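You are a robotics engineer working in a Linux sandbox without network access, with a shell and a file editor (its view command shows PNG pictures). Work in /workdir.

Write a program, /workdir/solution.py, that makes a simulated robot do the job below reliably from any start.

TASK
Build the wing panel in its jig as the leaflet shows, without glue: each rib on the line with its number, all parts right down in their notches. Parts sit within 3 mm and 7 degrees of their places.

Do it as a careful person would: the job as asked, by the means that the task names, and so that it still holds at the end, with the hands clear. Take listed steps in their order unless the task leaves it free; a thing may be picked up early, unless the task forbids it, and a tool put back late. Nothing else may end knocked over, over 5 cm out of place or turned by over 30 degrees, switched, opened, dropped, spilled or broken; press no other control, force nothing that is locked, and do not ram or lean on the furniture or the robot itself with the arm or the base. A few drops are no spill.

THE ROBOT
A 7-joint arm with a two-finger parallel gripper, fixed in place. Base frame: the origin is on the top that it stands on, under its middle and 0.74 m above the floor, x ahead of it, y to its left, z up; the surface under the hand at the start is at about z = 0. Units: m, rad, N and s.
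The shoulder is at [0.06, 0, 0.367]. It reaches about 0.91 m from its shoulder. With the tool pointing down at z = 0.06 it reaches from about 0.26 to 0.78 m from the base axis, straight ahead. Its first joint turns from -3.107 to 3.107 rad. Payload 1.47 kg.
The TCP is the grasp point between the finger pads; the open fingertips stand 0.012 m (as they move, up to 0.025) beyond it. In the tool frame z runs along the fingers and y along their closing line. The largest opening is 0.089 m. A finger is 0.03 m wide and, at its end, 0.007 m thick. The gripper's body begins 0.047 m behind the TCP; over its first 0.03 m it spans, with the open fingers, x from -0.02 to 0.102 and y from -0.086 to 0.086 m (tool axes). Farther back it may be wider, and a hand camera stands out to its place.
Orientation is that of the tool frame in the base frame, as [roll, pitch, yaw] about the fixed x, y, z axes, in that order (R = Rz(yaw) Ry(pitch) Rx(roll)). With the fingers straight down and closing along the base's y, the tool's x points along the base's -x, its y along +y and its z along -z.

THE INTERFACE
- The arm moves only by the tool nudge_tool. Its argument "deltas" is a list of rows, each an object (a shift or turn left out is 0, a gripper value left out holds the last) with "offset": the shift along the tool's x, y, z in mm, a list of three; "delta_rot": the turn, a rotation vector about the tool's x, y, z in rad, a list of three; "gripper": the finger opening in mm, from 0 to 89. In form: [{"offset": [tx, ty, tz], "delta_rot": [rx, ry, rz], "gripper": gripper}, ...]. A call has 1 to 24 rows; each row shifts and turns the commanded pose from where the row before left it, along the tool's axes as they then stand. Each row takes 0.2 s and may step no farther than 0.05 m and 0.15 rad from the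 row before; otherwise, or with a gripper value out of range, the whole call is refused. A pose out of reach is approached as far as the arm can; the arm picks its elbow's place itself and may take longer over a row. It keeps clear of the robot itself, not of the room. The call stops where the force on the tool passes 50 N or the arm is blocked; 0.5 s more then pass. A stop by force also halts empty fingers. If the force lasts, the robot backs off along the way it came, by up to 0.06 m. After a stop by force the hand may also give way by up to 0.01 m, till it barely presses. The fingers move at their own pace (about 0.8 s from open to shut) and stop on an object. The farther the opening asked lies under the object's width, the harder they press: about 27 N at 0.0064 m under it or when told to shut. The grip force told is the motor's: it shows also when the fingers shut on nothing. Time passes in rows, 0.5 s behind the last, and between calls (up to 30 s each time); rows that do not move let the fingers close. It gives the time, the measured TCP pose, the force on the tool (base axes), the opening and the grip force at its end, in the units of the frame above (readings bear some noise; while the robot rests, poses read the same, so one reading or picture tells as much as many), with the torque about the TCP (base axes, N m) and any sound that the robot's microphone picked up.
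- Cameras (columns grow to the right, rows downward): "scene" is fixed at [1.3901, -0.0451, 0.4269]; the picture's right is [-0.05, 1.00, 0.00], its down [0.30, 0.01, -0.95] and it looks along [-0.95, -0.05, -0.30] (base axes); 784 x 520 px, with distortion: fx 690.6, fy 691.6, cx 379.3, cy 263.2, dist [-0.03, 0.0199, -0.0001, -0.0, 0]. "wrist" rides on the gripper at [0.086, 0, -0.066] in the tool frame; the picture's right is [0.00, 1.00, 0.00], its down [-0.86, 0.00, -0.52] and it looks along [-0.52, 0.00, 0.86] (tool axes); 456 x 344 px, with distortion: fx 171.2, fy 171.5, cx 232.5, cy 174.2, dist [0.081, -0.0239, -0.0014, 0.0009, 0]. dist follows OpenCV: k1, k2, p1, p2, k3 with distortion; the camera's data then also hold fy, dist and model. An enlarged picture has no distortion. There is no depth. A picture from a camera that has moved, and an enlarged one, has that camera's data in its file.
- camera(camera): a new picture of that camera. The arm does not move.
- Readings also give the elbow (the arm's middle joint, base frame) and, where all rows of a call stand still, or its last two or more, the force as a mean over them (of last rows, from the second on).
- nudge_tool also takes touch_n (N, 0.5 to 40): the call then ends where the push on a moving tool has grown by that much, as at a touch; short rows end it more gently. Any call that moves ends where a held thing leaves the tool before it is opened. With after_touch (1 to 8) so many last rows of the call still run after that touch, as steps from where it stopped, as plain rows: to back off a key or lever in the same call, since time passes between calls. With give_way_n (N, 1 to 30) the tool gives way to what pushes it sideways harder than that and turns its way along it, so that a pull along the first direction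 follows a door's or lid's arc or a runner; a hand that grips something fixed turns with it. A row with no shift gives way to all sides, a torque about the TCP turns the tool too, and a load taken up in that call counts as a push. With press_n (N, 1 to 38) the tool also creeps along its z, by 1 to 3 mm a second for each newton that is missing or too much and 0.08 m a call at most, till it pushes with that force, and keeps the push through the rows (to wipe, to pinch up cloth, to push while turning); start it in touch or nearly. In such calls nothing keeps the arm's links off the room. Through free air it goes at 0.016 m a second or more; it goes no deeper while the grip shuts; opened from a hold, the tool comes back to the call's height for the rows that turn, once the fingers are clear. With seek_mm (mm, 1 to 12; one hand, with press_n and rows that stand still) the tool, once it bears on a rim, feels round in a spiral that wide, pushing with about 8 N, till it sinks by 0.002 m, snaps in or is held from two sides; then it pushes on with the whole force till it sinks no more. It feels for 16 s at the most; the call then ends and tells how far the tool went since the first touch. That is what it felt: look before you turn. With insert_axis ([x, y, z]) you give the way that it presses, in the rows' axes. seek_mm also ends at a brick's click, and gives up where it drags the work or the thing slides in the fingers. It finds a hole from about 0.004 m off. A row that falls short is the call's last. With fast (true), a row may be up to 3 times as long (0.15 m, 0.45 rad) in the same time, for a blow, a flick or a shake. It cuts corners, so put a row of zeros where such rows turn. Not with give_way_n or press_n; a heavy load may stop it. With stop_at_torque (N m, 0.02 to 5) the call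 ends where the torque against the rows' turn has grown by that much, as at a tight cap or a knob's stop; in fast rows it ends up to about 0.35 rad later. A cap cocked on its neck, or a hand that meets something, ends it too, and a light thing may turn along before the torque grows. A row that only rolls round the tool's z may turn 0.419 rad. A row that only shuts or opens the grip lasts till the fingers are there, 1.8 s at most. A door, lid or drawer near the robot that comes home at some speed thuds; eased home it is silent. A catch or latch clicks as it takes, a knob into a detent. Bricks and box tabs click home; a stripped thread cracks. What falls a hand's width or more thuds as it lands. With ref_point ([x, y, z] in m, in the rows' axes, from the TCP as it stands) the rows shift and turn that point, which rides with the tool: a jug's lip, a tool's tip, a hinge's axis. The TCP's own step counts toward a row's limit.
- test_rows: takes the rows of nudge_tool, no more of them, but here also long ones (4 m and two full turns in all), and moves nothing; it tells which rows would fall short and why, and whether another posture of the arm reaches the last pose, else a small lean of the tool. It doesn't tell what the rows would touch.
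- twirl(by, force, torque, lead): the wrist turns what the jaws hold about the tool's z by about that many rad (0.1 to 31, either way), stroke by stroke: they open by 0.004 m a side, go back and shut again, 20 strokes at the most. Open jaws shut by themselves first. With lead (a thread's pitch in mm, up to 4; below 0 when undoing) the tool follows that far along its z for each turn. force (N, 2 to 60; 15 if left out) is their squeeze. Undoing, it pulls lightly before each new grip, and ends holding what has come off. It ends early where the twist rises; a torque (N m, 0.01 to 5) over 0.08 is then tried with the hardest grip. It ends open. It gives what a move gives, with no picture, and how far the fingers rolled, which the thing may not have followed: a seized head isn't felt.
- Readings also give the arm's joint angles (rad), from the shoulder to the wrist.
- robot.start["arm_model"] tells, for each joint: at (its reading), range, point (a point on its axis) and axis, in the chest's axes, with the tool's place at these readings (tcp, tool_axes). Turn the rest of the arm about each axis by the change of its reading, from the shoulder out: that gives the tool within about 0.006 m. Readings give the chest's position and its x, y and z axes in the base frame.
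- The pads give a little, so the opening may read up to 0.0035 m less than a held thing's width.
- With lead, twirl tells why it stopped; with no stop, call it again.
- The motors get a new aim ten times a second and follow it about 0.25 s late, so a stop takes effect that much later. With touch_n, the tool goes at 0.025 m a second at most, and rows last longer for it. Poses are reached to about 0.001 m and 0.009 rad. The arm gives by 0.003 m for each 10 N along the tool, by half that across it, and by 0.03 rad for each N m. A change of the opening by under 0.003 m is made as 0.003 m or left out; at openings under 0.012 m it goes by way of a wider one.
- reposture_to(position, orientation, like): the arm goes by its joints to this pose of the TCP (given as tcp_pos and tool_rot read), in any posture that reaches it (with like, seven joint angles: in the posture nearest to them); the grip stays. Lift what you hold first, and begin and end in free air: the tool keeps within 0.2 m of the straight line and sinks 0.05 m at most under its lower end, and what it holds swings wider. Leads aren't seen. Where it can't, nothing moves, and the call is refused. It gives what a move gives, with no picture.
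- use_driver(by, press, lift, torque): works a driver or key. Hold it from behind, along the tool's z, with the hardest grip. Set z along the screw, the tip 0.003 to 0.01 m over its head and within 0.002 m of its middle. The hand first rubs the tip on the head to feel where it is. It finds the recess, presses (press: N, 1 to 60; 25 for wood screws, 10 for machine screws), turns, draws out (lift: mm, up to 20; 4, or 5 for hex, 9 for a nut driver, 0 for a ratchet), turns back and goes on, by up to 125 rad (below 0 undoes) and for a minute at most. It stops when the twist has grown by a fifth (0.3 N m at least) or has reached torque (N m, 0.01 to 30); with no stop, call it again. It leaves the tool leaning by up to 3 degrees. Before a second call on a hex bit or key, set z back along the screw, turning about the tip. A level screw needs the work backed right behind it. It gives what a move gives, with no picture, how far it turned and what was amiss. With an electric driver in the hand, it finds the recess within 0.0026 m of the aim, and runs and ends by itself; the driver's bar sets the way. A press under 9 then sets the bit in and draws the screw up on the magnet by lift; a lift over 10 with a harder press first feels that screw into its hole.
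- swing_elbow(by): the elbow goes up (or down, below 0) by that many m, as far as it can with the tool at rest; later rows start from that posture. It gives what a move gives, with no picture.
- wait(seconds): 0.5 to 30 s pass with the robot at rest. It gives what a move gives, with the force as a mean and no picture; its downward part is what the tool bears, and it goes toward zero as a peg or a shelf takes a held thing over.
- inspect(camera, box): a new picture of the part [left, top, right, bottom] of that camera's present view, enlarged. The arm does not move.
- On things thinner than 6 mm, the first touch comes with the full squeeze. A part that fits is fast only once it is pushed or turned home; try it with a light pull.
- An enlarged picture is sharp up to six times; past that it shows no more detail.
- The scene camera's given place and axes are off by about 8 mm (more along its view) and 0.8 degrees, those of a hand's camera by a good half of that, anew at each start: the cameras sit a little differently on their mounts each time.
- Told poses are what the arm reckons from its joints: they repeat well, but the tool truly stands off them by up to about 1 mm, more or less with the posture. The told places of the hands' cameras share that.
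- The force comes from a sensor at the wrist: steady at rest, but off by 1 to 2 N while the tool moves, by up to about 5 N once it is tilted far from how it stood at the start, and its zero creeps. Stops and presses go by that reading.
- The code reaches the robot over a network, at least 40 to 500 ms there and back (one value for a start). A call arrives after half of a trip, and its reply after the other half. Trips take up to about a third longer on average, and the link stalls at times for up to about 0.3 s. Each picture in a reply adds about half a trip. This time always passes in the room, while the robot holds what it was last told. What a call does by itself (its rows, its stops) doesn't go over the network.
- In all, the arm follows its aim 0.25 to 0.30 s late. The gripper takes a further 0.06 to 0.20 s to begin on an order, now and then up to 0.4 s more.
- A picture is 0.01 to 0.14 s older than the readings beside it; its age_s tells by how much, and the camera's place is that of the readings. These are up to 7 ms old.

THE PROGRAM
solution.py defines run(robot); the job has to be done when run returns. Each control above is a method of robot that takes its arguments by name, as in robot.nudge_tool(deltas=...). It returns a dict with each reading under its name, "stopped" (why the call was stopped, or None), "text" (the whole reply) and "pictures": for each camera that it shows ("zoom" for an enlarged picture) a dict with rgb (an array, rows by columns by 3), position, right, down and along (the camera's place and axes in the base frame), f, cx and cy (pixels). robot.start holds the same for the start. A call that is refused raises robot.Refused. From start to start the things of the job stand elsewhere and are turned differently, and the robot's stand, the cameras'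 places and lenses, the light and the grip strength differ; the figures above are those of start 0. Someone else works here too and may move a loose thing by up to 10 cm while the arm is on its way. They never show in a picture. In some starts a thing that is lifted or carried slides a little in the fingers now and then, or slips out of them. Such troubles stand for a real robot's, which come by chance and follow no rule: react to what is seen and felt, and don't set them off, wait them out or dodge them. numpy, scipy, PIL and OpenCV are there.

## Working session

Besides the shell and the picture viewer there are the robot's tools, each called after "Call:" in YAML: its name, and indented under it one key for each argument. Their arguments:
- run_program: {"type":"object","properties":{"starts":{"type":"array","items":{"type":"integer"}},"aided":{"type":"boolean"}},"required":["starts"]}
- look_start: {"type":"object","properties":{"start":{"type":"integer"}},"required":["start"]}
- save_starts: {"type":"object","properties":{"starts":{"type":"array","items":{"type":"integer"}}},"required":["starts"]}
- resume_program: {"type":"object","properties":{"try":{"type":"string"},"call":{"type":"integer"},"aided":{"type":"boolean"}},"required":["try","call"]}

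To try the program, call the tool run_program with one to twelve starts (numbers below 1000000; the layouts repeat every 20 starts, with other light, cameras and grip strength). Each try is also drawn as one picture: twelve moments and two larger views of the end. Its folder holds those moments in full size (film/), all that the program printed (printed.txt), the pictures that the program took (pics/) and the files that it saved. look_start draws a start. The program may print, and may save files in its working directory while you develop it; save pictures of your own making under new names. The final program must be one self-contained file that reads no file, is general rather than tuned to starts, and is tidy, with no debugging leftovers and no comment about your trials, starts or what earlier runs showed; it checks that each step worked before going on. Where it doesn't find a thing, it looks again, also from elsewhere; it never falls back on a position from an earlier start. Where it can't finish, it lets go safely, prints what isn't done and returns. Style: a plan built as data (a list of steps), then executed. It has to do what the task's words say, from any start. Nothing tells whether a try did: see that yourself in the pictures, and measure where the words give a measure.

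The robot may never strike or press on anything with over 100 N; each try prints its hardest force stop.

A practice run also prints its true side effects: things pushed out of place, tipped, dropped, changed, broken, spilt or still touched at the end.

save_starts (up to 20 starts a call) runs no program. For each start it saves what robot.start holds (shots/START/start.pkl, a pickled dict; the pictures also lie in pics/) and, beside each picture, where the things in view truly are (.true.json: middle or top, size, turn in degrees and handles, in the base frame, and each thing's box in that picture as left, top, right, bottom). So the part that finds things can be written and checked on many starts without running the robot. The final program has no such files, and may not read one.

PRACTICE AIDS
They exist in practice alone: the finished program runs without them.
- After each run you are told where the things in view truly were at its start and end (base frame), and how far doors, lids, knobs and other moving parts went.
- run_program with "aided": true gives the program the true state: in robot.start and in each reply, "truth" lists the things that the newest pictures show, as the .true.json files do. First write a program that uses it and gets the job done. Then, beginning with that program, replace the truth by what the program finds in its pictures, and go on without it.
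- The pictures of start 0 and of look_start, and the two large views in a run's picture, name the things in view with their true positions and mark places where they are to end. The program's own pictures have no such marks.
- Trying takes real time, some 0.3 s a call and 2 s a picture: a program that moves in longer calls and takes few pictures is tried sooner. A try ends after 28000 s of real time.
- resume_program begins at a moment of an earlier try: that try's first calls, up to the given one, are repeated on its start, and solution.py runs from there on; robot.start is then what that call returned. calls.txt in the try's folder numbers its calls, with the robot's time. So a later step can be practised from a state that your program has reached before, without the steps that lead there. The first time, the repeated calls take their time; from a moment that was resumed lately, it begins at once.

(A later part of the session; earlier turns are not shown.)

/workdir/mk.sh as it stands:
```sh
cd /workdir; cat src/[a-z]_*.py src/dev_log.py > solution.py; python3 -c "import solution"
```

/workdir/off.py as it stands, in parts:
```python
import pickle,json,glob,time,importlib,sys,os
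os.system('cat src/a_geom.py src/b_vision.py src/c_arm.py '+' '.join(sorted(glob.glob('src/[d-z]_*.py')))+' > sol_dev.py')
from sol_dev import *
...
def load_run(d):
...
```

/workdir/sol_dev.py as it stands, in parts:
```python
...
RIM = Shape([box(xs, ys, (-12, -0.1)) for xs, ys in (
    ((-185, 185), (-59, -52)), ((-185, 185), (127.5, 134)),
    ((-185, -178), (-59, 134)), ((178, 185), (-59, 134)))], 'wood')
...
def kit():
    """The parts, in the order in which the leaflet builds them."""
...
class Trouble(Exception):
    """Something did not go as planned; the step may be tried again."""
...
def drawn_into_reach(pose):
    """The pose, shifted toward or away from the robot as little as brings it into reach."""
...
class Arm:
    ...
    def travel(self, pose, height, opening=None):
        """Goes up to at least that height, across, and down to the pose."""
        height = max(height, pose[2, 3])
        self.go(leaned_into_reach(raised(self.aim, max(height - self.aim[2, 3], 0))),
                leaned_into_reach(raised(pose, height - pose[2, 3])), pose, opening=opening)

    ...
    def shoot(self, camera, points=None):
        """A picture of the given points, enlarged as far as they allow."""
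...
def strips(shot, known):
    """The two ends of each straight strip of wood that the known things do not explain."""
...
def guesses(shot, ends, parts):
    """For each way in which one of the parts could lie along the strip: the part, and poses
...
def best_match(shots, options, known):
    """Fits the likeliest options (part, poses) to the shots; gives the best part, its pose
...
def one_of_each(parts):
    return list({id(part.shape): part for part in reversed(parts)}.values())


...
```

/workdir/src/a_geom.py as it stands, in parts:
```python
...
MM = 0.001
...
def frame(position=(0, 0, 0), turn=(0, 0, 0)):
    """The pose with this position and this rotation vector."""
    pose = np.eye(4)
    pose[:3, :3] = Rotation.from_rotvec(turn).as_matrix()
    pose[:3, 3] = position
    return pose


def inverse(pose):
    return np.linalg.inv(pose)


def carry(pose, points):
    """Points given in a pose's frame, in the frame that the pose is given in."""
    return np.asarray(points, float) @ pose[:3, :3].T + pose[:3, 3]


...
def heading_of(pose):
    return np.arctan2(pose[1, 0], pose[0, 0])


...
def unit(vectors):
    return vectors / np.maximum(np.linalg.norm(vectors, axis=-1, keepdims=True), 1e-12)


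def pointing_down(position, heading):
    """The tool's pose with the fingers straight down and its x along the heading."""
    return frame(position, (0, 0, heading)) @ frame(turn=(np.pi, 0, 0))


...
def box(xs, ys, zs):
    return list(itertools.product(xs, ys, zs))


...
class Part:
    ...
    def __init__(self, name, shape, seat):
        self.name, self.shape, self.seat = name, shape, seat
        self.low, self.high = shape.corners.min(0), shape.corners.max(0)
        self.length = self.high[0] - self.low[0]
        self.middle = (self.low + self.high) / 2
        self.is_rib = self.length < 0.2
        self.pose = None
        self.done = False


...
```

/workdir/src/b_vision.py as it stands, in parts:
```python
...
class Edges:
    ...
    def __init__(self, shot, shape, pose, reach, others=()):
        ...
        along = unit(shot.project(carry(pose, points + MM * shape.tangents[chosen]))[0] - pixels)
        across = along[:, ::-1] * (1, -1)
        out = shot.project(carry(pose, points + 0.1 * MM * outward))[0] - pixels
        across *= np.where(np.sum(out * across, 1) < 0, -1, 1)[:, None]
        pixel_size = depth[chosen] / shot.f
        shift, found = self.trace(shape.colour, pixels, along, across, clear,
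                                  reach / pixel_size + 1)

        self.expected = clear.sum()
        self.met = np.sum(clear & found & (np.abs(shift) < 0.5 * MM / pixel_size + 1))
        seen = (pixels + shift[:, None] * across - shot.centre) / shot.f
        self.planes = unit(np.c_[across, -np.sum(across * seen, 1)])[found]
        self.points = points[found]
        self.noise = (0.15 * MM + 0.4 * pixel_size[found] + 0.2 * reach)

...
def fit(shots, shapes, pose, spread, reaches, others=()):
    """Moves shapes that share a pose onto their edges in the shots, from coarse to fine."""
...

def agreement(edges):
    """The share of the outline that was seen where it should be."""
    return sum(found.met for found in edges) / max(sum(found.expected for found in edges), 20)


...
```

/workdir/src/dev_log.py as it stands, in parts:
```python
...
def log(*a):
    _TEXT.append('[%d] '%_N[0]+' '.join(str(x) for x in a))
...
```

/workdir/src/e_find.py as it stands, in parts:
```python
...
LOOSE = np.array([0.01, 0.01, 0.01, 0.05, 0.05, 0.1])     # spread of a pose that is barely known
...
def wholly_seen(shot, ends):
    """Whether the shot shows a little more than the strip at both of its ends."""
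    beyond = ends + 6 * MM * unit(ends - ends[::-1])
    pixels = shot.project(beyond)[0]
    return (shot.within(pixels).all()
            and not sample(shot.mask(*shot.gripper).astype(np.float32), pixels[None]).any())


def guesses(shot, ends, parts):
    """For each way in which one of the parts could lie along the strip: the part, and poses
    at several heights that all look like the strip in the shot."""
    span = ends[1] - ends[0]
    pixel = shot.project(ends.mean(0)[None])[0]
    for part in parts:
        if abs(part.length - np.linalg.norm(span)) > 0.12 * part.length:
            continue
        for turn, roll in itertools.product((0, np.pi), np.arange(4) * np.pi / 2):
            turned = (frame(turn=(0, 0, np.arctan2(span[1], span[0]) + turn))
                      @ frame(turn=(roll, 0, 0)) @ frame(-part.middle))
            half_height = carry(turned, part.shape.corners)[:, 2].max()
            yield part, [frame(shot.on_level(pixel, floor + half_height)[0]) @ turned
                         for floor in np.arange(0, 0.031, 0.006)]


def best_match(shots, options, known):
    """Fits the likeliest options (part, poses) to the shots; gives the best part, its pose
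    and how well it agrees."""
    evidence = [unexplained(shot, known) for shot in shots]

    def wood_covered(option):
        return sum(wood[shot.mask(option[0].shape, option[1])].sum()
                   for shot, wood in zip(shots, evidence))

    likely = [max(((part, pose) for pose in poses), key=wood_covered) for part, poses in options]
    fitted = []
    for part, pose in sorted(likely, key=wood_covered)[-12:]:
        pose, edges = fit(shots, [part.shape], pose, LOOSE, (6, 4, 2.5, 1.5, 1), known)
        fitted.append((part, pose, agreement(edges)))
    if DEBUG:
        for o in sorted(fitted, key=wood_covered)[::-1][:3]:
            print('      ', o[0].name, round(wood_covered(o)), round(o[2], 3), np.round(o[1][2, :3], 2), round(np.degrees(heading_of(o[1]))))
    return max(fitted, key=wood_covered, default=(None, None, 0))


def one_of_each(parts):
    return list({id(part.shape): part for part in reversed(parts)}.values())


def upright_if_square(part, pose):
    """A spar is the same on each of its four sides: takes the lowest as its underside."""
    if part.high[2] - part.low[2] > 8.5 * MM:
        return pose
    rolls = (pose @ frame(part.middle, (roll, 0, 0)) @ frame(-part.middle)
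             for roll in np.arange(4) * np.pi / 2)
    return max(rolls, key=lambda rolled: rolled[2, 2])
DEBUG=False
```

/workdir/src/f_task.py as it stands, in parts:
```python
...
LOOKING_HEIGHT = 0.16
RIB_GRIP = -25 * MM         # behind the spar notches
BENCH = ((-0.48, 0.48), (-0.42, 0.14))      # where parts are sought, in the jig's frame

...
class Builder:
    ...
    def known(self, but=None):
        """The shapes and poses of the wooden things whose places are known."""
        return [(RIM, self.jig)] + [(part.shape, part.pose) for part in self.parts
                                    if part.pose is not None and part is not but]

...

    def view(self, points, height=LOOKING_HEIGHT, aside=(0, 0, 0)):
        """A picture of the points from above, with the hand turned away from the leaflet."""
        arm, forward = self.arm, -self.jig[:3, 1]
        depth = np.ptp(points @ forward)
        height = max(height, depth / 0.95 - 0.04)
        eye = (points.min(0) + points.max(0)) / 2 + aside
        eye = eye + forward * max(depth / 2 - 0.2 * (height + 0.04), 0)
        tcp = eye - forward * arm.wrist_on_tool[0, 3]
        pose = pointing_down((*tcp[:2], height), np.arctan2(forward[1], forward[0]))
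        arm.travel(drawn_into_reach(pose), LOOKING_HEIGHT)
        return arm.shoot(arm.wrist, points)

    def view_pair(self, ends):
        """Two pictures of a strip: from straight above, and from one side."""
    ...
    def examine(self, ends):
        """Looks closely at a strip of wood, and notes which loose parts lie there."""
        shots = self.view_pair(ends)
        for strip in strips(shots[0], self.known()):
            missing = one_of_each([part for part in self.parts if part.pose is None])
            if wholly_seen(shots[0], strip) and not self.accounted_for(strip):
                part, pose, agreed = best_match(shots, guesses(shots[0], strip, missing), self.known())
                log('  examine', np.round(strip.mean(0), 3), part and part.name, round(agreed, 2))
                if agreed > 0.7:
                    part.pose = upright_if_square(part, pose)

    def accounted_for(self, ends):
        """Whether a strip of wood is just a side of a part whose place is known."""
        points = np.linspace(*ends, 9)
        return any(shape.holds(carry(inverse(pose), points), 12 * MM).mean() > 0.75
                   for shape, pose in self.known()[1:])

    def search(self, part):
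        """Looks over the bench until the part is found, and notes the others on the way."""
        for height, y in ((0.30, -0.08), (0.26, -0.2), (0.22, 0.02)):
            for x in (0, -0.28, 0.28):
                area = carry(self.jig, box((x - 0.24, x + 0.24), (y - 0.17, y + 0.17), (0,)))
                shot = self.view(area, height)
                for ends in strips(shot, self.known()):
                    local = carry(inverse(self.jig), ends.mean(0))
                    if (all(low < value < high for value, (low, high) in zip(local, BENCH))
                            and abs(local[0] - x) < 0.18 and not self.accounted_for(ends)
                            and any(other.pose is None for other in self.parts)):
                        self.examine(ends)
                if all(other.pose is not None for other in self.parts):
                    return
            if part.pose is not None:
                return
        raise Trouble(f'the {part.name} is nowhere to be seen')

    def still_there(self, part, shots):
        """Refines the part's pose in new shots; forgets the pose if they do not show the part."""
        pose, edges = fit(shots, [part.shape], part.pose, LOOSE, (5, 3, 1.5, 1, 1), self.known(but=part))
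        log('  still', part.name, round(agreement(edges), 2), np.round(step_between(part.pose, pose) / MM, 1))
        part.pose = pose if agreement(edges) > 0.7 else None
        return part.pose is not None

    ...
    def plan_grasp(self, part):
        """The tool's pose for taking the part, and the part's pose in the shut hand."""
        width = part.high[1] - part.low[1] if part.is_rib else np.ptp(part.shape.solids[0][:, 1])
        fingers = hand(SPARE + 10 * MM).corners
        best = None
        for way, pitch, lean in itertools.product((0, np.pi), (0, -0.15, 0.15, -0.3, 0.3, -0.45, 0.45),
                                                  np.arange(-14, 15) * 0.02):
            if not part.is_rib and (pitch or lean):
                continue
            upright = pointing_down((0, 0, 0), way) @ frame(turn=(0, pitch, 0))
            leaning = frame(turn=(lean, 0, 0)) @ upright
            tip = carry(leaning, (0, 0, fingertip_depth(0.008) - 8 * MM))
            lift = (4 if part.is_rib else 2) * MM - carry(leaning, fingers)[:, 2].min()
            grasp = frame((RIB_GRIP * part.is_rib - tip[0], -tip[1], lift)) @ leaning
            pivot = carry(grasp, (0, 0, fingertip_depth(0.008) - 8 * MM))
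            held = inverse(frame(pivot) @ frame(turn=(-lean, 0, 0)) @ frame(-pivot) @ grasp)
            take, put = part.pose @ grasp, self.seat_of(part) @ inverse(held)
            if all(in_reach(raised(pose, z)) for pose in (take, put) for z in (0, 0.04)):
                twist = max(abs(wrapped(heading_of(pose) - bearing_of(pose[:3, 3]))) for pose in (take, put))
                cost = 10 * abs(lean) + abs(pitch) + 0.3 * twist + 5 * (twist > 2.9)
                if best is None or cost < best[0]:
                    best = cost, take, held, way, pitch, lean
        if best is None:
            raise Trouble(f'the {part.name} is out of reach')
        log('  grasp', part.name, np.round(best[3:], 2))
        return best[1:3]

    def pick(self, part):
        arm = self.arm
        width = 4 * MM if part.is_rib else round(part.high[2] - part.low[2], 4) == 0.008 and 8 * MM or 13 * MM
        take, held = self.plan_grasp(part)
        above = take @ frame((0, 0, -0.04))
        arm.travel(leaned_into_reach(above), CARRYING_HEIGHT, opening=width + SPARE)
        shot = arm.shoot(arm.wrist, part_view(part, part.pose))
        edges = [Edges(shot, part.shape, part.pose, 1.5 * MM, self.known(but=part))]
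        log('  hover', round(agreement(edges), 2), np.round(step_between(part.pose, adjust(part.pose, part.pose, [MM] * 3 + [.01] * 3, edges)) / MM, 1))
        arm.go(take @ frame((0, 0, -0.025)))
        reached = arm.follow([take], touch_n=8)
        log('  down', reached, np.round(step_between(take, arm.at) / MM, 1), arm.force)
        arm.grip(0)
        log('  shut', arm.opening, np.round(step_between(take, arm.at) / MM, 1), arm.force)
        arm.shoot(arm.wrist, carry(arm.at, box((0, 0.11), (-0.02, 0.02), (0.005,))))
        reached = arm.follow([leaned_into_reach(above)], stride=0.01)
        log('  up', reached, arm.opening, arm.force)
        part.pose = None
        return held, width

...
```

View /workdir/tmp/a.png

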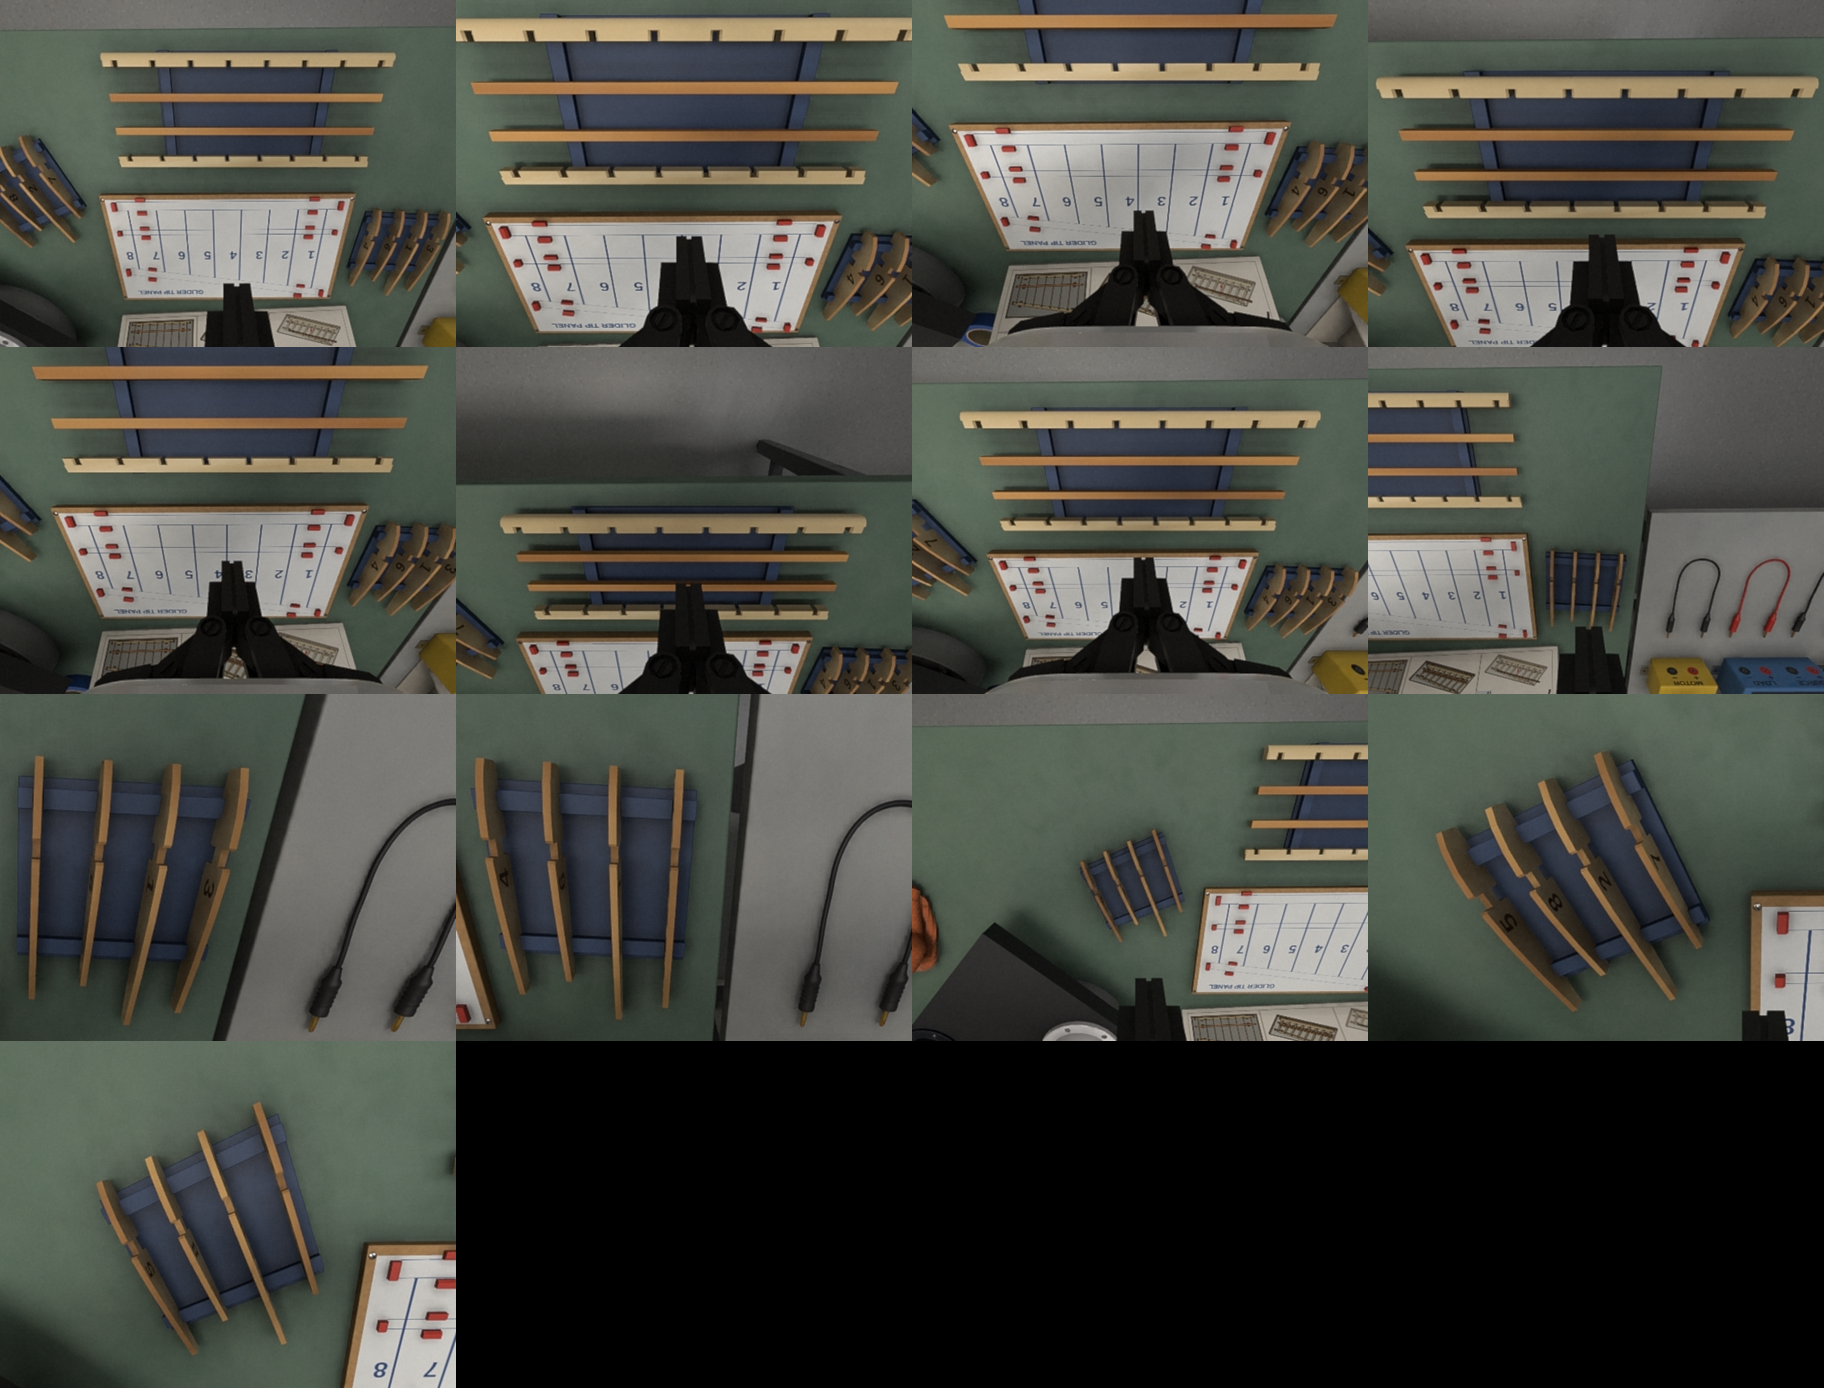

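```bash
cd /workdir; cat > t4.py <<'E'
from off import *
import sol_dev
sol_dev.DEBUG=True
L,S=load_run('runs/009_start0');jig=L['jig']
parts=one_of_each(kit())
for a,b in ((39,37),(45,43),(21,27)):
    for st in strips(S[a],[(RIM,jig)]):
        if a==21 and np.linalg.norm(st[1]-st[0])<.3: continue
        print(a,np.round(st.mean(0),3),round(np.linalg.norm(st[1]-st[0]),4));t=time.time()
        best_match([S[a],S[b]],guesses(S[a],st,parts),[(RIM,jig)]);print('   t',round(time.time()-t,1))
E
python3 t4.py
```

```text
39 [ 0.644 -0.396  0.018] 0.1438
       rib 3 3468 0.957 [-0. -0.  1.] 42
       rib 4 3410 0.912 [-0.01 -0.    1.  ] 42
       rib 2 3370 0.884 [ 0.01 -0.    1.  ] 42
   t 0.5
39 [ 0.616 -0.375  0.018] 0.1552
       rib 2 3280 0.906 [-0.01 -0.    1.  ] 42
       rib 1 3273 0.964 [-0. -0.  1.] 42
       rib 1 3134 0.728 [-0.08  0.01  1.  ] -138
   t 0.5
39 [ 0.604 -0.34   0.018] 0.1261
       rib 6 2735 0.965 [-0.    0.01  1.  ] 42
       rib 7 2732 0.92 [-0.01  0.01  1.  ] 42
       rib 5 2679 0.873 [0.01 0.01 1.  ] 42
   t 0.5
39 [ 0.577 -0.318  0.018] 0.1381
       rib 4 3174 0.972 [-0.  0.  1.] 42
       rib 5 3103 0.928 [-0.01 -0.    1.  ] 42
       rib 6 3039 0.922 [-0.02 -0.    1.  ] 42
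   t 0.5
45 [0.296 0.086 0.018] 0.1497
       rib 2 3326 0.973 [-0.    0.02  1.  ] 67
       rib 3 3252 0.921 [-0.01  0.02  1.  ] 67
       rib 1 3250 0.897 [0.01 0.02 1.  ] 67
   t 0.5
45 [0.334 0.086 0.018] 0.12
       rib 7 2477 0.969 [-0.   -0.01  1.  ] 67
       rib 8 2401 0.909 [-0.01 -0.02  1.  ] 67
       rib 6 2399 0.878 [ 0.01 -0.01  1.  ] 67
   t 0.5
45 [0.237 0.121 0.018] 0.1318
       rib 5 3757 0.953 [-0.    0.01  1.  ] 67
       rib 6 3706 0.877 [-0.02  0.01  1.  ] 67
       rib 7 3620 0.863 [-0.03  0.01  1.  ] 67
   t 0.5
45 [0.272 0.116 0.018] 0.1148
       rib 8 2910 0.925 [0.   0.01 1.  ] 67
       rib 7 2796 0.835 [0.01 0.01 1.  ] 67
       rib 8 2634 0.582 [-0.07 -0.03  1.  ] -113
   t 0.4
21 [ 0.536 -0.082  0.018] 0.3316
       trailing edge 4354 0.808 [0.   0.05 1.  ] 135
       trailing edge 4341 0.776 [ 0.    0.04 -1.  ] -45
       leading edge 4248 0.96 [-0.   -0.96 -0.26] -45
   t 0.7
21 [ 0.561 -0.056  0.018] 0.3267
       lower spar 3181 0.809 [-0.   -1.   -0.08] -45
       lower spar 3181 0.809 [-0.    0.08 -1.  ] -45
       lower spar 3181 0.809 [-0.   -0.08  1.  ] -45
   t 0.5
21 [ 0.587 -0.031  0.018] 0.3267
       lower spar 3581 0.964 [-0.   -0.99 -0.11] -45
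       lower spar 3581 0.964 [-0.    0.11 -0.99] -45
       lower spar 3581 0.964 [-0.    0.99  0.11] -45
   t 0.5
21 [ 0.613 -0.006  0.018] 0.3302
       leading edge 6793 0.856 [ 0.   -0.02  1.  ] 135
       leading edge 6790 0.845 [-0.  -0.1 -1. ] -45
       trailing edge 6767 0.804 [0.   0.07 1.  ] -45
   t 0.7
```

```bash
cd /workdir; python3 - <<'E'
s=open('src/b_vision.py').read()
s=s.replace("""        self.expected = clear.sum()
        self.met = np.sum(clear & found & (np.abs(shift) < 0.5 * MM / pixel_size + 1))
""","""        met = found & (np.abs(shift) < 0.3 * MM / pixel_size + 0.8)
        self.expected = np.array([clear.sum(), (~clear).sum()])
        self.met = np.array([met[clear].sum(), met[~clear].sum()])
""")
s=s.replace('''def agreement(edges):
    """The share of the outline that was seen where it should be."""
    return sum(found.met for found in edges) / max(sum(found.expected for found in edges), 20)
''','''def agreement(edges, inner=0.0):
    """The share of the outline that was seen where it should be; edges against the shape's
    own colour count by the given weight."""
    met, expected = (sum(getattr(found, name) @ (1, inner) for found in edges)
                     for name in ('met', 'expected'))
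    return met / max(expected, 20)
''')
open('src/b_vision.py','w').write(s)
s=open('src/e_find.py').read()
a=s.index("    fitted = []\n");b=s.index("def one_of_each")
s=s[:a]+'''    fitted = []
    for part, pose in sorted(likely, key=wood_covered)[-16:]:
        pose, edges = fit(shots, [part.shape], pose, LOOSE, (6, 4, 2.5, 1.5, 1), known)
        fitted.append((part, pose, agreement(edges), agreement(edges, inner=1)))
    most = max([1, *map(wood_covered, fitted)])

    def merit(option):
        return wood_covered(option) / most + option[3] + 0.02 * option[1][2, 2]

    for o in sorted(fitted, key=merit)[::-1][:3]:
        log('      ', o[0].name, round(wood_covered(o)), np.round(o[2:], 3), np.round(o[1][2, :3], 2), round(np.degrees(heading_of(o[1]))))
    return max(fitted, key=merit, default=(None, None, 0))[:3]


'''+s[b:]
s=s.replace("DEBUG=False\n","")
s=s.replace("""        for turn, roll in itertools.product((0, np.pi), np.arange(4) * np.pi / 2):
""","""        ways = itertools.product((0, np.pi), np.arange(4) * np.pi / 2)
        for turn, roll in [(0, 0)] if part.is_spar else ways:
""")
s=s.replace("if part.high[2] - part.low[2] > 8.5 * MM:","if not part.is_spar:")
open('src/e_find.py','w').write(s)
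s=open('src/a_geom.py').read()
s=s.replace("""        self.is_rib = self.length < 0.2
""","""        self.width = self.high[1] - self.low[1]
        self.is_rib, self.is_spar = 'rib' in name, 'spar' in name
""")
open('src/a_geom.py','w').write(s)
s=open('src/f_task.py').read()
a=s.index("    def view(self");b=s.index("    def accounted_for")
s=s[:a]+'''    def look_down(self, points, height=LOOKING_HEIGHT, aside=(0, 0, 0)):
        """Brings the hand camera over the points, with the hand turned away from the leaflet."""
        arm, forward = self.arm, -self.jig[:3, 1]
        depth = np.ptp(points @ forward)
        height = max(height, depth / 0.95 - 0.04)
        eye = (points.min(0) + points.max(0)) / 2 + aside
        eye = eye + forward * max(depth / 2 - 0.2 * (height + 0.04), 0)
        tcp = eye - forward * arm.wrist_on_tool[0, 3]
        pose = pointing_down((*tcp[:2], height), np.arctan2(forward[1], forward[0]))
        arm.travel(drawn_into_reach(pose), LOOKING_HEIGHT)

    def close_ups(self, ends):
        """Pictures of a strip from one side and from straight above; a long one in two halves."""
        arm = self.arm
        along = unit((ends[1] - ends[0]) * (1, 1, 0))
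        across = np.cross(along, (0, 0, 1))
        if abs(across @ self.jig[:3, 1]) > 0.7:
            across *= -np.sign(across @ self.jig[:3, 1])
        else:
            across *= np.sign(across @ (self.jig[:3, 3] - ends[0]))
        pieces = np.linspace(*ends, 3 if np.linalg.norm(ends[1] - ends[0]) > 0.2 else 2)
        around = [np.array([end + 0.018 * a * along + 0.03 * b * across
                            for end in piece for a in (-1, 1) for b in (-1, 1)])
                  for piece in zip(pieces, pieces[1:])]
        shots = []
        for aside in (0.1, 0):
            self.look_down(np.vstack(around), aside=aside * across)
            shots += [arm.shoot(arm.wrist, points) for points in around]
        return shots

    def identify(self, overview, ends, shots):
        """Notes which of the missing parts a strip in the overview is, if any."""
        missing = one_of_each([part for part in self.parts if part.pose is None])
        part, pose, agreed = best_match(shots, guesses(overview, ends, missing), self.known())
        log('  identify', np.round(ends.mean(0), 3), part and part.name, round(agreed, 2))
        if agreed > 0.65:
            part.pose = upright_if_square(part, pose)

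'''+s[b:]
a=s.index("    def search(self");b=s.index("    def still_there")
s=s[:a]+'''    def search_round(self, x, y, height):
        """Finds the missing parts near a place in the jig's frame."""
        area = carry(self.jig, box((x - 0.24, x + 0.24), (y - 0.17, y + 0.17), (0,)))
        self.look_down(area, height)
        overview, shots = self.arm.shoot(self.arm.wrist, area), []
        for ends in strips(overview, self.known()):
            middle = carry(inverse(self.jig), ends.mean(0))
            missing = [part for part in self.parts if part.pose is None]
            if (abs(middle[0] - x) < 0.18 and middle[1] < LEAFLET_LINE and wholly_seen(overview, ends)
                    and any(guesses(overview, ends, missing)) and not self.accounted_for(ends)):
                if not shots or not all(wholly_seen(shot, ends) for shot in shots):
                    shots = self.close_ups(ends)
                self.identify(overview, ends, shots)

    def search(self, part):
        """Looks over the bench until the part is found, and notes the others on the way."""
        for y, height in ((-0.08, 0.30), (-0.2, 0.26), (0.02, 0.22)):
            for x in (0, -0.28, 0.28):
                if any(other.pose is None for other in self.parts):
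                    self.search_round(x, y, height)
            if part.pose is not None:
                return
        raise Trouble(f'the {part.name} is nowhere to be seen')

'''+s[b:]
s=s.replace("self.view_pair(","self.close_ups(")
s=s.replace("BENCH = ((-0.48, 0.48), (-0.42, 0.14))      # where parts are sought, in the jig's frame","LEAFLET_LINE = 0.14         # beyond this y of the jig's frame the hand keeps high")
s=s.replace("        width = part.high[1] - part.low[1] if part.is_rib else np.ptp(part.shape.solids[0][:, 1])\n","")
s=s.replace("width = 4 * MM if part.is_rib else round(part.high[2] - part.low[2], 4) == 0.008 and 8 * MM or 13 * MM","width = part.width")
open('src/f_task.py','w').write(s)
E
sh mk.sh
```

```text
(no output)
```

Call:
run_program:
  starts: [0]

```text
start 0: the program ran to its end; ended at 392 s after 317 calls; force stops 0; side effects: none; picture: runs/010_start0/film.png
truly, at the start (base frame, m): leading edge middle [0.612, -0.005, 0.019], turned 135.0 degrees; trailing edge middle [0.536, -0.081, 0.018], turned 135.0 degrees; spruce spar middle [0.587, -0.031, 0.016], turned 135.0 degrees; spruce spar middle [0.561, -0.056, 0.016], turned 135.0 degrees; wing rib middle [0.616, -0.374, 0.019], turned 132.0 degrees; wing rib middle [0.296, 0.087, 0.019], turned 157.0 degrees; wing rib middle [0.643, -0.396, 0.019], turned 132.0 degrees; wing rib middle [0.577, -0.318, 0.019], turned 132.0 degrees; wing rib middle [0.237, 0.121, 0.019], turned 157.0 degrees; wing rib middle [0.604, -0.339, 0.019], turned 132.0 degrees; wing rib middle [0.333, 0.087, 0.019], turned 157.0 degrees; wing rib middle [0.272, 0.116, 0.019], turned 157.0 degrees; leaflet middle [0.272, -0.337, 0.133], turned 138.0 degrees
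truly, at the end (base frame, m): leading edge middle [0.475, -0.111, 0.019], turned 135.0 degrees; trailing edge middle [0.379, -0.208, 0.018], turned 127.0 degrees; spruce spar middle [0.587, -0.031, 0.016], turned 135.0 degrees; spruce spar middle [0.446, -0.142, 0.016], turned 135.0 degrees; wing rib middle [0.524, -0.271, 0.025], turned 135.0 degrees; wing rib middle [0.496, -0.239, 0.025], turned 135.0 degrees; wing rib middle [0.469, -0.207, 0.025], turned 135.0 degrees; wing rib middle [0.441, -0.176, 0.025], turned 135.0 degrees; wing rib middle [0.414, -0.144, 0.025], turned 135.0 degrees; wing rib middle [0.386, -0.112, 0.025], turned 135.0 degrees; wing rib middle [0.358, -0.081, 0.025], turned 135.0 degrees; wing rib middle [0.33, -0.048, 0.025], turned 135.0 degrees; leaflet middle [0.272, -0.337, 0.133], turned 138.0 degrees; rib holder middle [0.287, 0.107, 0.007], turned 157.0 degrees; stick rest middle [0.574, -0.043, 0.006], turned 135.0 degrees; masking tape middle [-0.042, -0.198, 0.013], turned -45.0 degrees
EXC Trouble('the arm did not get where it was sent')
```

```bash
cd /workdir; cut -c1-150 runs/010_start0/log.txt
```

```text
[19] scene 0.9536741214057508
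[19] jig [ 0.4458 -0.1416  0.0123  0.0008 -0.001   2.3573]
[19] leading edge
[27]        trailing edge 24058 [0.923 0.941] [0.   0.01 1.  ] 135
[27]        trailing edge 23785 [0.872 0.874] [ 0. -0. -1.] -45
[27]        leading edge 24132 [0.832 0.85 ] [-0.   -0.08 -1.  ] 135
[27]   identify [ 0.536 -0.083  0.018] trailing edge 0.92
[33]        lower spar 16244 [0.994 0.995] [0.   0.02 1.  ] 135
[33]        leading edge 7251 [0.512 0.572] [ 0.   -0.99  0.16] 135
[33]        leading edge 7768 [0.449 0.462] [-0.   -0.18  0.98] -45
[33]   identify [ 0.561 -0.056  0.018] lower spar 0.99
[39]        top spar 16486 [0.997 0.997] [0.   0.01 1.  ] 135
[39]        leading edge 7641 [0.507 0.566] [ 0.   -0.99  0.16] 135
[39]        leading edge 7959 [0.447 0.469] [-0.   -0.17  0.98] -45
[39]   identify [ 0.587 -0.031  0.018] top spar 1.0
[45]        leading edge 25939 [0.925 0.931] [ 0. -0.  1.] 135
[45]        leading edge 25047 [0.869 0.854] [-0.   -1.   -0.06] -45
[45]        leading edge 24343 [0.779 0.734] [-0.   -0.05 -1.  ] -45
[45]   identify [ 0.613 -0.006  0.018] leading edge 0.93
[51]        rib 3 4054 [0.961 0.966] [-0. -0.  1.] 42
[51]        rib 4 3996 [0.913 0.929] [-0.01 -0.    1.  ] 42
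[51]        rib 5 3917 [0.912 0.925] [-0.02 -0.    1.  ] 42
[51]   identify [ 0.645 -0.395  0.018] rib 3 0.96
[51]        rib 4 3614 [0.964 0.96 ] [-0.    0.01  1.  ] 42
[51]        rib 5 3549 [0.912 0.916] [-0.01  0.01  1.  ] 42
[51]        rib 5 3251 [0.779 0.73 ] [ 0.04 -0.   -1.  ] 42
[51]   identify [ 0.578 -0.317  0.018] rib 4 0.96
[57]        rib 2 4233 [0.893 0.904] [0.   0.02 1.  ] 67
[57]        rib 1 4169 [0.84  0.861] [0.01 0.02 1.  ] 67
[57]        rib 2 3610 [0.705 0.671] [ 0.09 -0.05 -0.99] 67
[57]   identify [0.296 0.087 0.018] rib 2 0.89
[57]        rib 7 3251 [0.887 0.889] [ 0.   -0.01  1.  ] 67
[57]        rib 8 3164 [0.86  0.868] [-0.01 -0.02  1.  ] 67
[57]        rib 6 3100 [0.778 0.795] [ 0.01 -0.02  1.  ] 67
[57]   identify [0.334 0.087 0.018] rib 7 0.89
[57]        rib 5 4783 [0.936 0.955] [-0.    0.01  1.  ] 67
[57]        rib 6 4708 [0.862 0.907] [-0.01  0.01  1.  ] 67
[57]        rib 6 3935 [0.569 0.578] [-0.01 -0.02 -1.  ] 70
[57]   identify [0.237 0.122 0.018] rib 5 0.94
[57]        rib 8 3756 [0.929 0.945] [0.   0.01 1.  ] 67
[57]        rib 8 3330 [0.506 0.507] [-0.08 -0.05  1.  ] -113
[57]        rib 8 3270 [0.521 0.524] [ 0.06 -0.01 -1.  ] 67
[57]   identify [0.272 0.116 0.018] rib 8 0.93
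[57]   grasp leading edge [3.14 0.   0.  ]
[59]   hover 0.96 [ 0.1 -0.1  0.2 -2.  -2.7 -0.8]
[61]   down True [ 0.5 -0.2 -0.9 -3.6 -3.6  1.3] [-0.2  0.2  0.2]
[62]   shut 0.0127 [ 0.5 -0.3 -0.8 -2.6 -1.6  1.3] [0.1 0.  0.2]
[64]   up True 0.0127 [-0.1  0.1  0.2]
[67]   carried 0.0127 [0.2 0.1 0.4]
[67]   in hand [np.float64(0.97), np.float64(0.91)] [ 1.4  0.  -1.4 -2.4  2.2  2.2]
[68]   over [ 0.5 -0.5 -1.  -4.1 -4.1 -2.3]
[69]   seat False [ 0.4 -0.3 -0.8  1.1 -1.1  0.7] [-2.   0.2  5.2]
[78]   still leading edge 0.94 [  0.1  -0.7   0.1 -14.8   0.5  -0.2]
[78]   misfit 0.7
[78] lower spar
[84]   still lower spar 0.99 [ 0.1  0.1 -0.   9.8  0.6  0.2]
[84]   grasp lower spar [3.14 0.   0.  ]
[86]   hover 1.0 [-0.   0.1  0.1 -1.4 -0.2 -0.5]
[88]   down True [-0.5 -0.1  0.9  0.9 -4.1 -3.8] [ 0.  -0.1  0.5]
[89]   shut 0.008 [-0.3 -0.   0.7  0.9 -2.1 -3.7] [0.  0.2 0.4]
[91]   up True 0.008 [0.1 0.  0.3]
[94]   carried 0.008 [-0.1 -0.1 -0.1]
[94]   in hand [np.float64(0.97), np.float64(0.99)] [ 0.5  0.1  0.6 -0.7  3.3  1.2]
[95]   over [-0.1  0.  -0.  -4.1 -3.1  3.7]
[96]   seat True [ 0.5  0.   0.8 -4.1 -1.1  3.7] [-1.5  0.9  4.5]
[104]   still lower spar 0.98 [ -0.6  -0.4  -0.1 -55.1   0.2  -0.6]
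[104]   misfit 0.8
[104] trailing edge
[110]   still trailing edge 0.93 [ 0.2  0.2  0.1 -0.7  0.  -0.3]
[110]   grasp trailing edge [3.14 0.   0.  ]
[112]   hover 0.85 [-0.  -0.4  0.5  1.   2.3 -1.1]
[114]   down True [ 0.6  0.7  0.5 -0.8 -4.2 -4. ] [ 0.  -0.2  0.3]
[115]   shut 0.0127 [ 0.5  0.7  0.5 -0.8 -4.2 -4. ] [-0.1  0.1  0.3]
[117]   up True 0.0127 [ 0.  -0.1  0.5]
[120]   carried 0.0127 [ 0.2 -0.3  0. ]
[120]   in hand [np.float64(1.0), np.float64(0.77)] [ 0.6 -0.1  0.1  3.5  4.7 -0.6]
[121]   over [ 0.4  0.2 -0.3 -2.  -2.  -3. ]
[122]   seat True [ 0.8 -0.   0.4 -0.8 -6.  -1. ] [-2.2  1.2  5.7]
[130]   still trailing edge 0.92 [-0.5 -0.   0.2 20.5  0.5  2.3]
[130]   misfit 0.8
[130] rib 1
[139]        rib 1 3898 [0.966 0.961] [-0. -0.  1.] 42
[139]        rib 1 3367 [0.775 0.732] [ 0.1   0.01 -1.  ] 42
[139]        rib 1 3520 [0.672 0.613] [-0.04  0.    1.  ] -138
[139]   identify [ 0.617 -0.374  0.018] rib 1 0.97
[139]        rib 6 2967 [0.905 0.912] [-0.  0.  1.] 42
[139]        rib 6 2581 [0.7   0.693] [ 0.09  0.   -1.  ] 41
[139]        rib 6 2779 [0.622 0.579] [-0.08 -0.01  1.  ] -139
[139]   identify [ 0.606 -0.339  0.018] rib 6 0.9
[139]   grasp rib 1 [0. 0. 0.]
[141]   hover 1.0 [-0.  -0.1 -0.3  0.9  2.9  0.3]
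[143]   down True [ 0.9 -0.6 -0.3  4.6  0.6  0.4] [ 0.  -0.1  0.7]
[144]   shut 0.004 [ 1.1 -0.7 -0.4  4.6  2.6  0.4] [0.2 0.1 0.6]
[146]   up True 0.004 [ 0.  -0.2  0.1]
[149]   carried 0.004 [0.2 0.1 0.3]
[149]   in hand [np.float64(0.89), np.float64(0.85)] [-0.9 -0.3 -0.6  0.1 -3.3  3.5]
[150]   over [0.8 0.2 0.1 2.7 4.5 1.5]
[151]   seat False [ 1.1 -0.5 -0.3  0.7 -0.5 -0.5] [-0.8  0.3  5.1]
[158]   still rib 1 0.93 [ 0.7  0.2  1.8 -9.2  5.3 -0.8]
[158]   misfit 2.5
[158] rib 2
[162]   still rib 2 0.92 [-0.1 -0.3  0.3 -1.  -0.1 -0. ]
[162]   grasp rib 2 [0. 0. 0.]
[164]   hover 1.0 [ 0.5 -0.4 -0.5 -3.3  2.9 -1.5]
[166]   down True [ 1.   0.9 -0.5 -3.3  4.4  0.2] [0.2 0.2 0.4]
[167]   shut 0.004 [ 1.1  0.8 -0.6 -3.3  3.4  0.2] [0.  0.2 0.3]
[169]   up True 0.004 [-0.1  0.4  0. ]
[172]   carried 0.004 [0.4 0.3 0.6]
[172]   in hand [np.float64(0.87), np.float64(0.87)] [-0.7 -0.1 -1.2  1.3  1.4  3.5]
[173]   over [ 0.5  0.4 -0.1  0.7  4.5 -2.5]
[174]   seat False [ 0.7  0.5 -1.1  0.7  4.5 -0.5] [-2.3  1.2  6.8]
[181]   still rib 2 0.95 [  0.7  -0.5   1.8 -13.1   3.4   0.6]
[181]   misfit 2.4
[181] rib 3
[185]   still rib 3 0.96 [-0.   0.4 -0.1  3.1  0.3  0.4]
[185]   grasp rib 3 [0. 0. 0.]
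[187]   hover 1.0 [ 0.2 -0.2 -0.3  1.3  4.  -0.5]
[189]   down True [-0.7 -0.4  0.7  0.7 -3.5  1.2] [0.4 0.3 0.4]
[190]   shut 0.004 [-0.7 -0.4  0.5  0.7 -3.5  1.2] [0.3 0.2 0.4]
[192]   up True 0.004 [0.1 0.  0. ]
[195]   carried 0.004 [0.3 0.3 0.2]
[195]   in hand [np.float64(0.96), np.float64(0.82)] [ 0.8 -0.6  0.8 -0.1 -5.1  2.7]
[196]   over [-0.1  0.3 -0.2 -1.3  1.5  2.5]
[197]   seat True [-0.1 -0.2  0.7 -1.3 -2.5  1.5] [-1.6  0.5  4. ]
[203]   still rib 3 0.95 [ 0.8 -0.   1.7 -7.1  7.2 -3.5]
[203]   misfit 2.6
[203] rib 4
[207]   still rib 4 0.97 [ 0.2  0.   0.3 -8.6  0.4 -1.9]
[207]   grasp rib 4 [0. 0. 0.]
[209]   hover 1.0 [ 0.2  0.3 -0.4  5.6  1.9  0.9]
[211]   down True [-0.5 -0.8  0.   1.7 -0.8  0.4] [0.2 0.1 0.1]
[212]   shut 0.004 [-0.5 -0.8 -0.1  1.7 -0.8  0.4] [0.5 0.3 0.4]
[214]   up True 0.004 [-0.3 -0.2 -0.1]
[217]   carried 0.004 [0.5 0.1 0.4]
[217]   in hand [np.float64(1.0), np.float64(0.83)] [ 0.2 -0.4 -0.   1.4 -2.2  1.7]
[218]   over [-0.3  0.  -0.2 -1.5 -0.5 -0.5]
[219]   seat False [ 0.5  0.2 -0.3 -1.5 -0.5 -0.5] [-1.8  0.6  5.9]
[226]   still rib 4 0.96 [ 1.1 -0.7 -0.  -1.8  2.7  0.4]
[226]   misfit 1.3
[226] rib 5
[230]   still rib 5 0.94 [-0.  -1.  -0.1 -3.4  1.1  0.2]
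[230]   grasp rib 5 [ 0.   -0.15  0.  ]
[233]   hover 0.96 [ 0.3 -0.3 -0.4 -1.9  0.8 -2.5]
[235]   down True [ 0.4 -0.4  0.1  0.3  0.9  0.7] [0.3 0.2 0.1]
[236]   shut 0.004 [ 0.3 -0.3  0.1  0.3  0.9  0.7] [0.5 0.1 0.7]
[238]   up True 0.004 [0.3 0.4 0.5]
[241]   carried 0.004 [ 0.3 -0.2  0.2]
[241]   in hand [np.float64(1.0), np.float64(0.69)] [ 0.4 -0.1  0.2 -0.2 -0.7  1.8]
[242]   over [-0.3 -0.5  1.4  8.1 -0.5  2.6]
[243]     ~ nudge_tool stopped in row 7: the force on the tool changed by as much as was asked; the commanded pose now lies on the row's line, as far 
[243]   seat False [-0.9 -0.5 -0.   6.1 -0.5  2.6] [-0.1  0.6  1.6]
[249]   still rib 5 0.94 [-0.8  0.2  0.6  7.6  3.3 -1.3]
[249]   misfit 1.2
[249] rib 6
[253]   still rib 6 0.97 [-0.1  0.   0.4 -2.6 -3.5  0.4]
[253]   grasp rib 6 [0. 0. 0.]
[255]   hover 1.0 [ 0.   0.1 -0.3  0.4  3.   0. ]
[257]   down True [ 0.7  0.3 -0.4 -6.2 -3.  -3.7] [0.1 0.  0.7]
[258]   shut 0.004 [ 0.7  0.3 -0.5 -6.2 -3.  -3.7] [ 0.3 -0.1  0.7]
[260]   up True 0.004 [0.4 0.  0.3]
[263]   carried 0.004 [0.  0.1 0.6]
[263]   in hand [np.float64(0.96), np.float64(0.9)] [-0.6 -0.4 -0.6  0.7 -8.1  0.9]
[264]   over [ 0.6 -0.9  0.3 -4.5 -4.5 -5.5]
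[265]   seat True [ 0.2  0.3  0.6 -6.5  4.5 -0.5] [-2.1  0.3  6.6]
[271]   still rib 6 0.95 [-0.3 -1.2  0.6 -1.5  4.3  1.5]
[271]   misfit 1.6
[271] rib 7
[276]   still rib 7 0.96 [ 0.1  0.2 -0.2 24.1  4.2  5.3]
[276]   grasp rib 7 [0. 0. 0.]
[278]   hover 0.77 [ 0.2 -0.6 -0.2 -3.6  3.4 -2.6]
[280]   down True [ 0.  -0.4  0.3 -4.7 -0.4 -3.3] [0.3 0.3 0.5]
[281]   shut 0.004 [ 0.2 -0.3  0.1 -4.7 -0.4 -3.3] [0.7 0.2 0.6]
[283]   up True 0.004 [ 0.3 -0.2  0. ]
[286]   carried 0.004 [ 0.4 -0.3  0.6]
[286]   in hand [np.float64(0.96), np.float64(0.9)] [ 0.2 -0.6  0.1  1.3 -4.2  1.8]
[287]   over [ 1.  -0.3 -0.7 -0.3 -0.5  1.5]
[288]     ~ nudge_tool stopped in row 7: the force on the tool changed by as much as was asked; the commanded pose now lies on the row's line, as far 
[288]   seat False [ 0.7  0.7 -6.1  0.7 -0.5  1.5] [-0.1  0.5  0.4]
[294]   still rib 7 0.94 [-0.3 -0.8  0.2  5.2  2.9  1.2]
[294]   misfit 1.1
[294] rib 8
[298]   still rib 8 0.94 [ 0.  -0.8 -0.3 -8.   1.2  3.3]
[298]   grasp rib 8 [0. 0. 0.]
[300]   hover 0.72 [ 0.1 -0.6 -0.2 -4.3  4.8 -2.3]
[302]   down True [ 0.1 -0.7  0.2 -1.3 -3.  -0.6] [0.4 0.1 0.2]
[303]   shut 0.004 [ 0.1 -0.7  0.3 -1.3 -3.  -0.6] [0.5 0.3 0.2]
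[305]   up True 0.004 [ 0.7 -0.2  0.1]
[308]   carried 0.004 [0.2 0.5 0.5]
[308]   in hand [np.float64(0.96), np.float64(0.96)] [ 0.8 -0.3  0.4  1.2 -4.3  1.6]
[309]   over [-0.4 -0.3 -0.2 -1.3  1.5 -2.5]
[310]     ~ nudge_tool stopped in row 7: the force on the tool changed by as much as was asked; the commanded pose now lies on the row's line, as far 
[310]   seat False [ 0.1 -0.5  0.3 -1.3 -0.5 -2.5] [ 0.2 -0.6  0.8]
[315]     ~ nudge_tool stopped in row 3: the arm was blocked (forearm on something outside); the commanded pose is now the measured one []
[316]     ~ nudge_tool stopped in row 3: the arm was blocked (forearm on something outside); the commanded pose is now the measured one []
[317]     ~ nudge_tool stopped in row 2: the arm was blocked (forearm on something outside); the commanded pose is now the measured one []
[317] Traceback (most recent call last):
  File "solution.py", line 1033, in run
    try: _run(_Robot(robot))
         ~~~~^^^^^^^^^^^^^^^
  File "solution.py", line 1001, in run
    b.place(part, *b.pick(part))
    ~~~~~~~^^^^^^^^^^^^^^^^^^^^^
  File "solution.py", line 977, in place
    if self.still_there(part, self.close_ups(ends_of(part, part.pose))):
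                              ~~~~~~~~~~~~~~^^^^^^^^^^^^^^^^^^^^^^^^^^
  File "solution.py", line 852, in close_ups
    self.look_down(np.vstack(around), aside=aside * across)
    ~~~~~~~~~~~~~~^^^^^^^^^^^^^^^^^^^^^^^^^^^^^^^^^^^^^^^^^
  File "solution.py", line 835, in look_down
    arm.travel(drawn_into_reach(pose), LOOKING_HEIGHT)
    ~~~~~~~~~~^^^^^^^^^^^^^^^^^^^^^^^^^^^^^^^^^^^^^^^^
  File "solution.py", line 614, in travel
    self.go(leaned_into_reach(raised(self.aim, max(height - self.aim[2, 3], 0))),
    ~~~~~~~^^^^^^^^^^^^^^^^^^^^^^^^^^^^^^^^^^^^^^^^^^^^^^^^^^^^^^^^^^^^^^^^^^^^^^
            leaned_into_reach(raised(pose, height - pose[2, 3])), pose, opening=opening)
            ^^^^^^^^^^^^^^^^^^^^^^^^^^^^^^^^^^^^^^^^^^^^^^^^^^^^^^^^^^^^^^^^^^^^^^^^^^^^
  File "solution.py", line 609, in go
    raise Trouble('the arm did not get where it was sent')
<run_path>.Trouble: the arm did not get where it was sent
```

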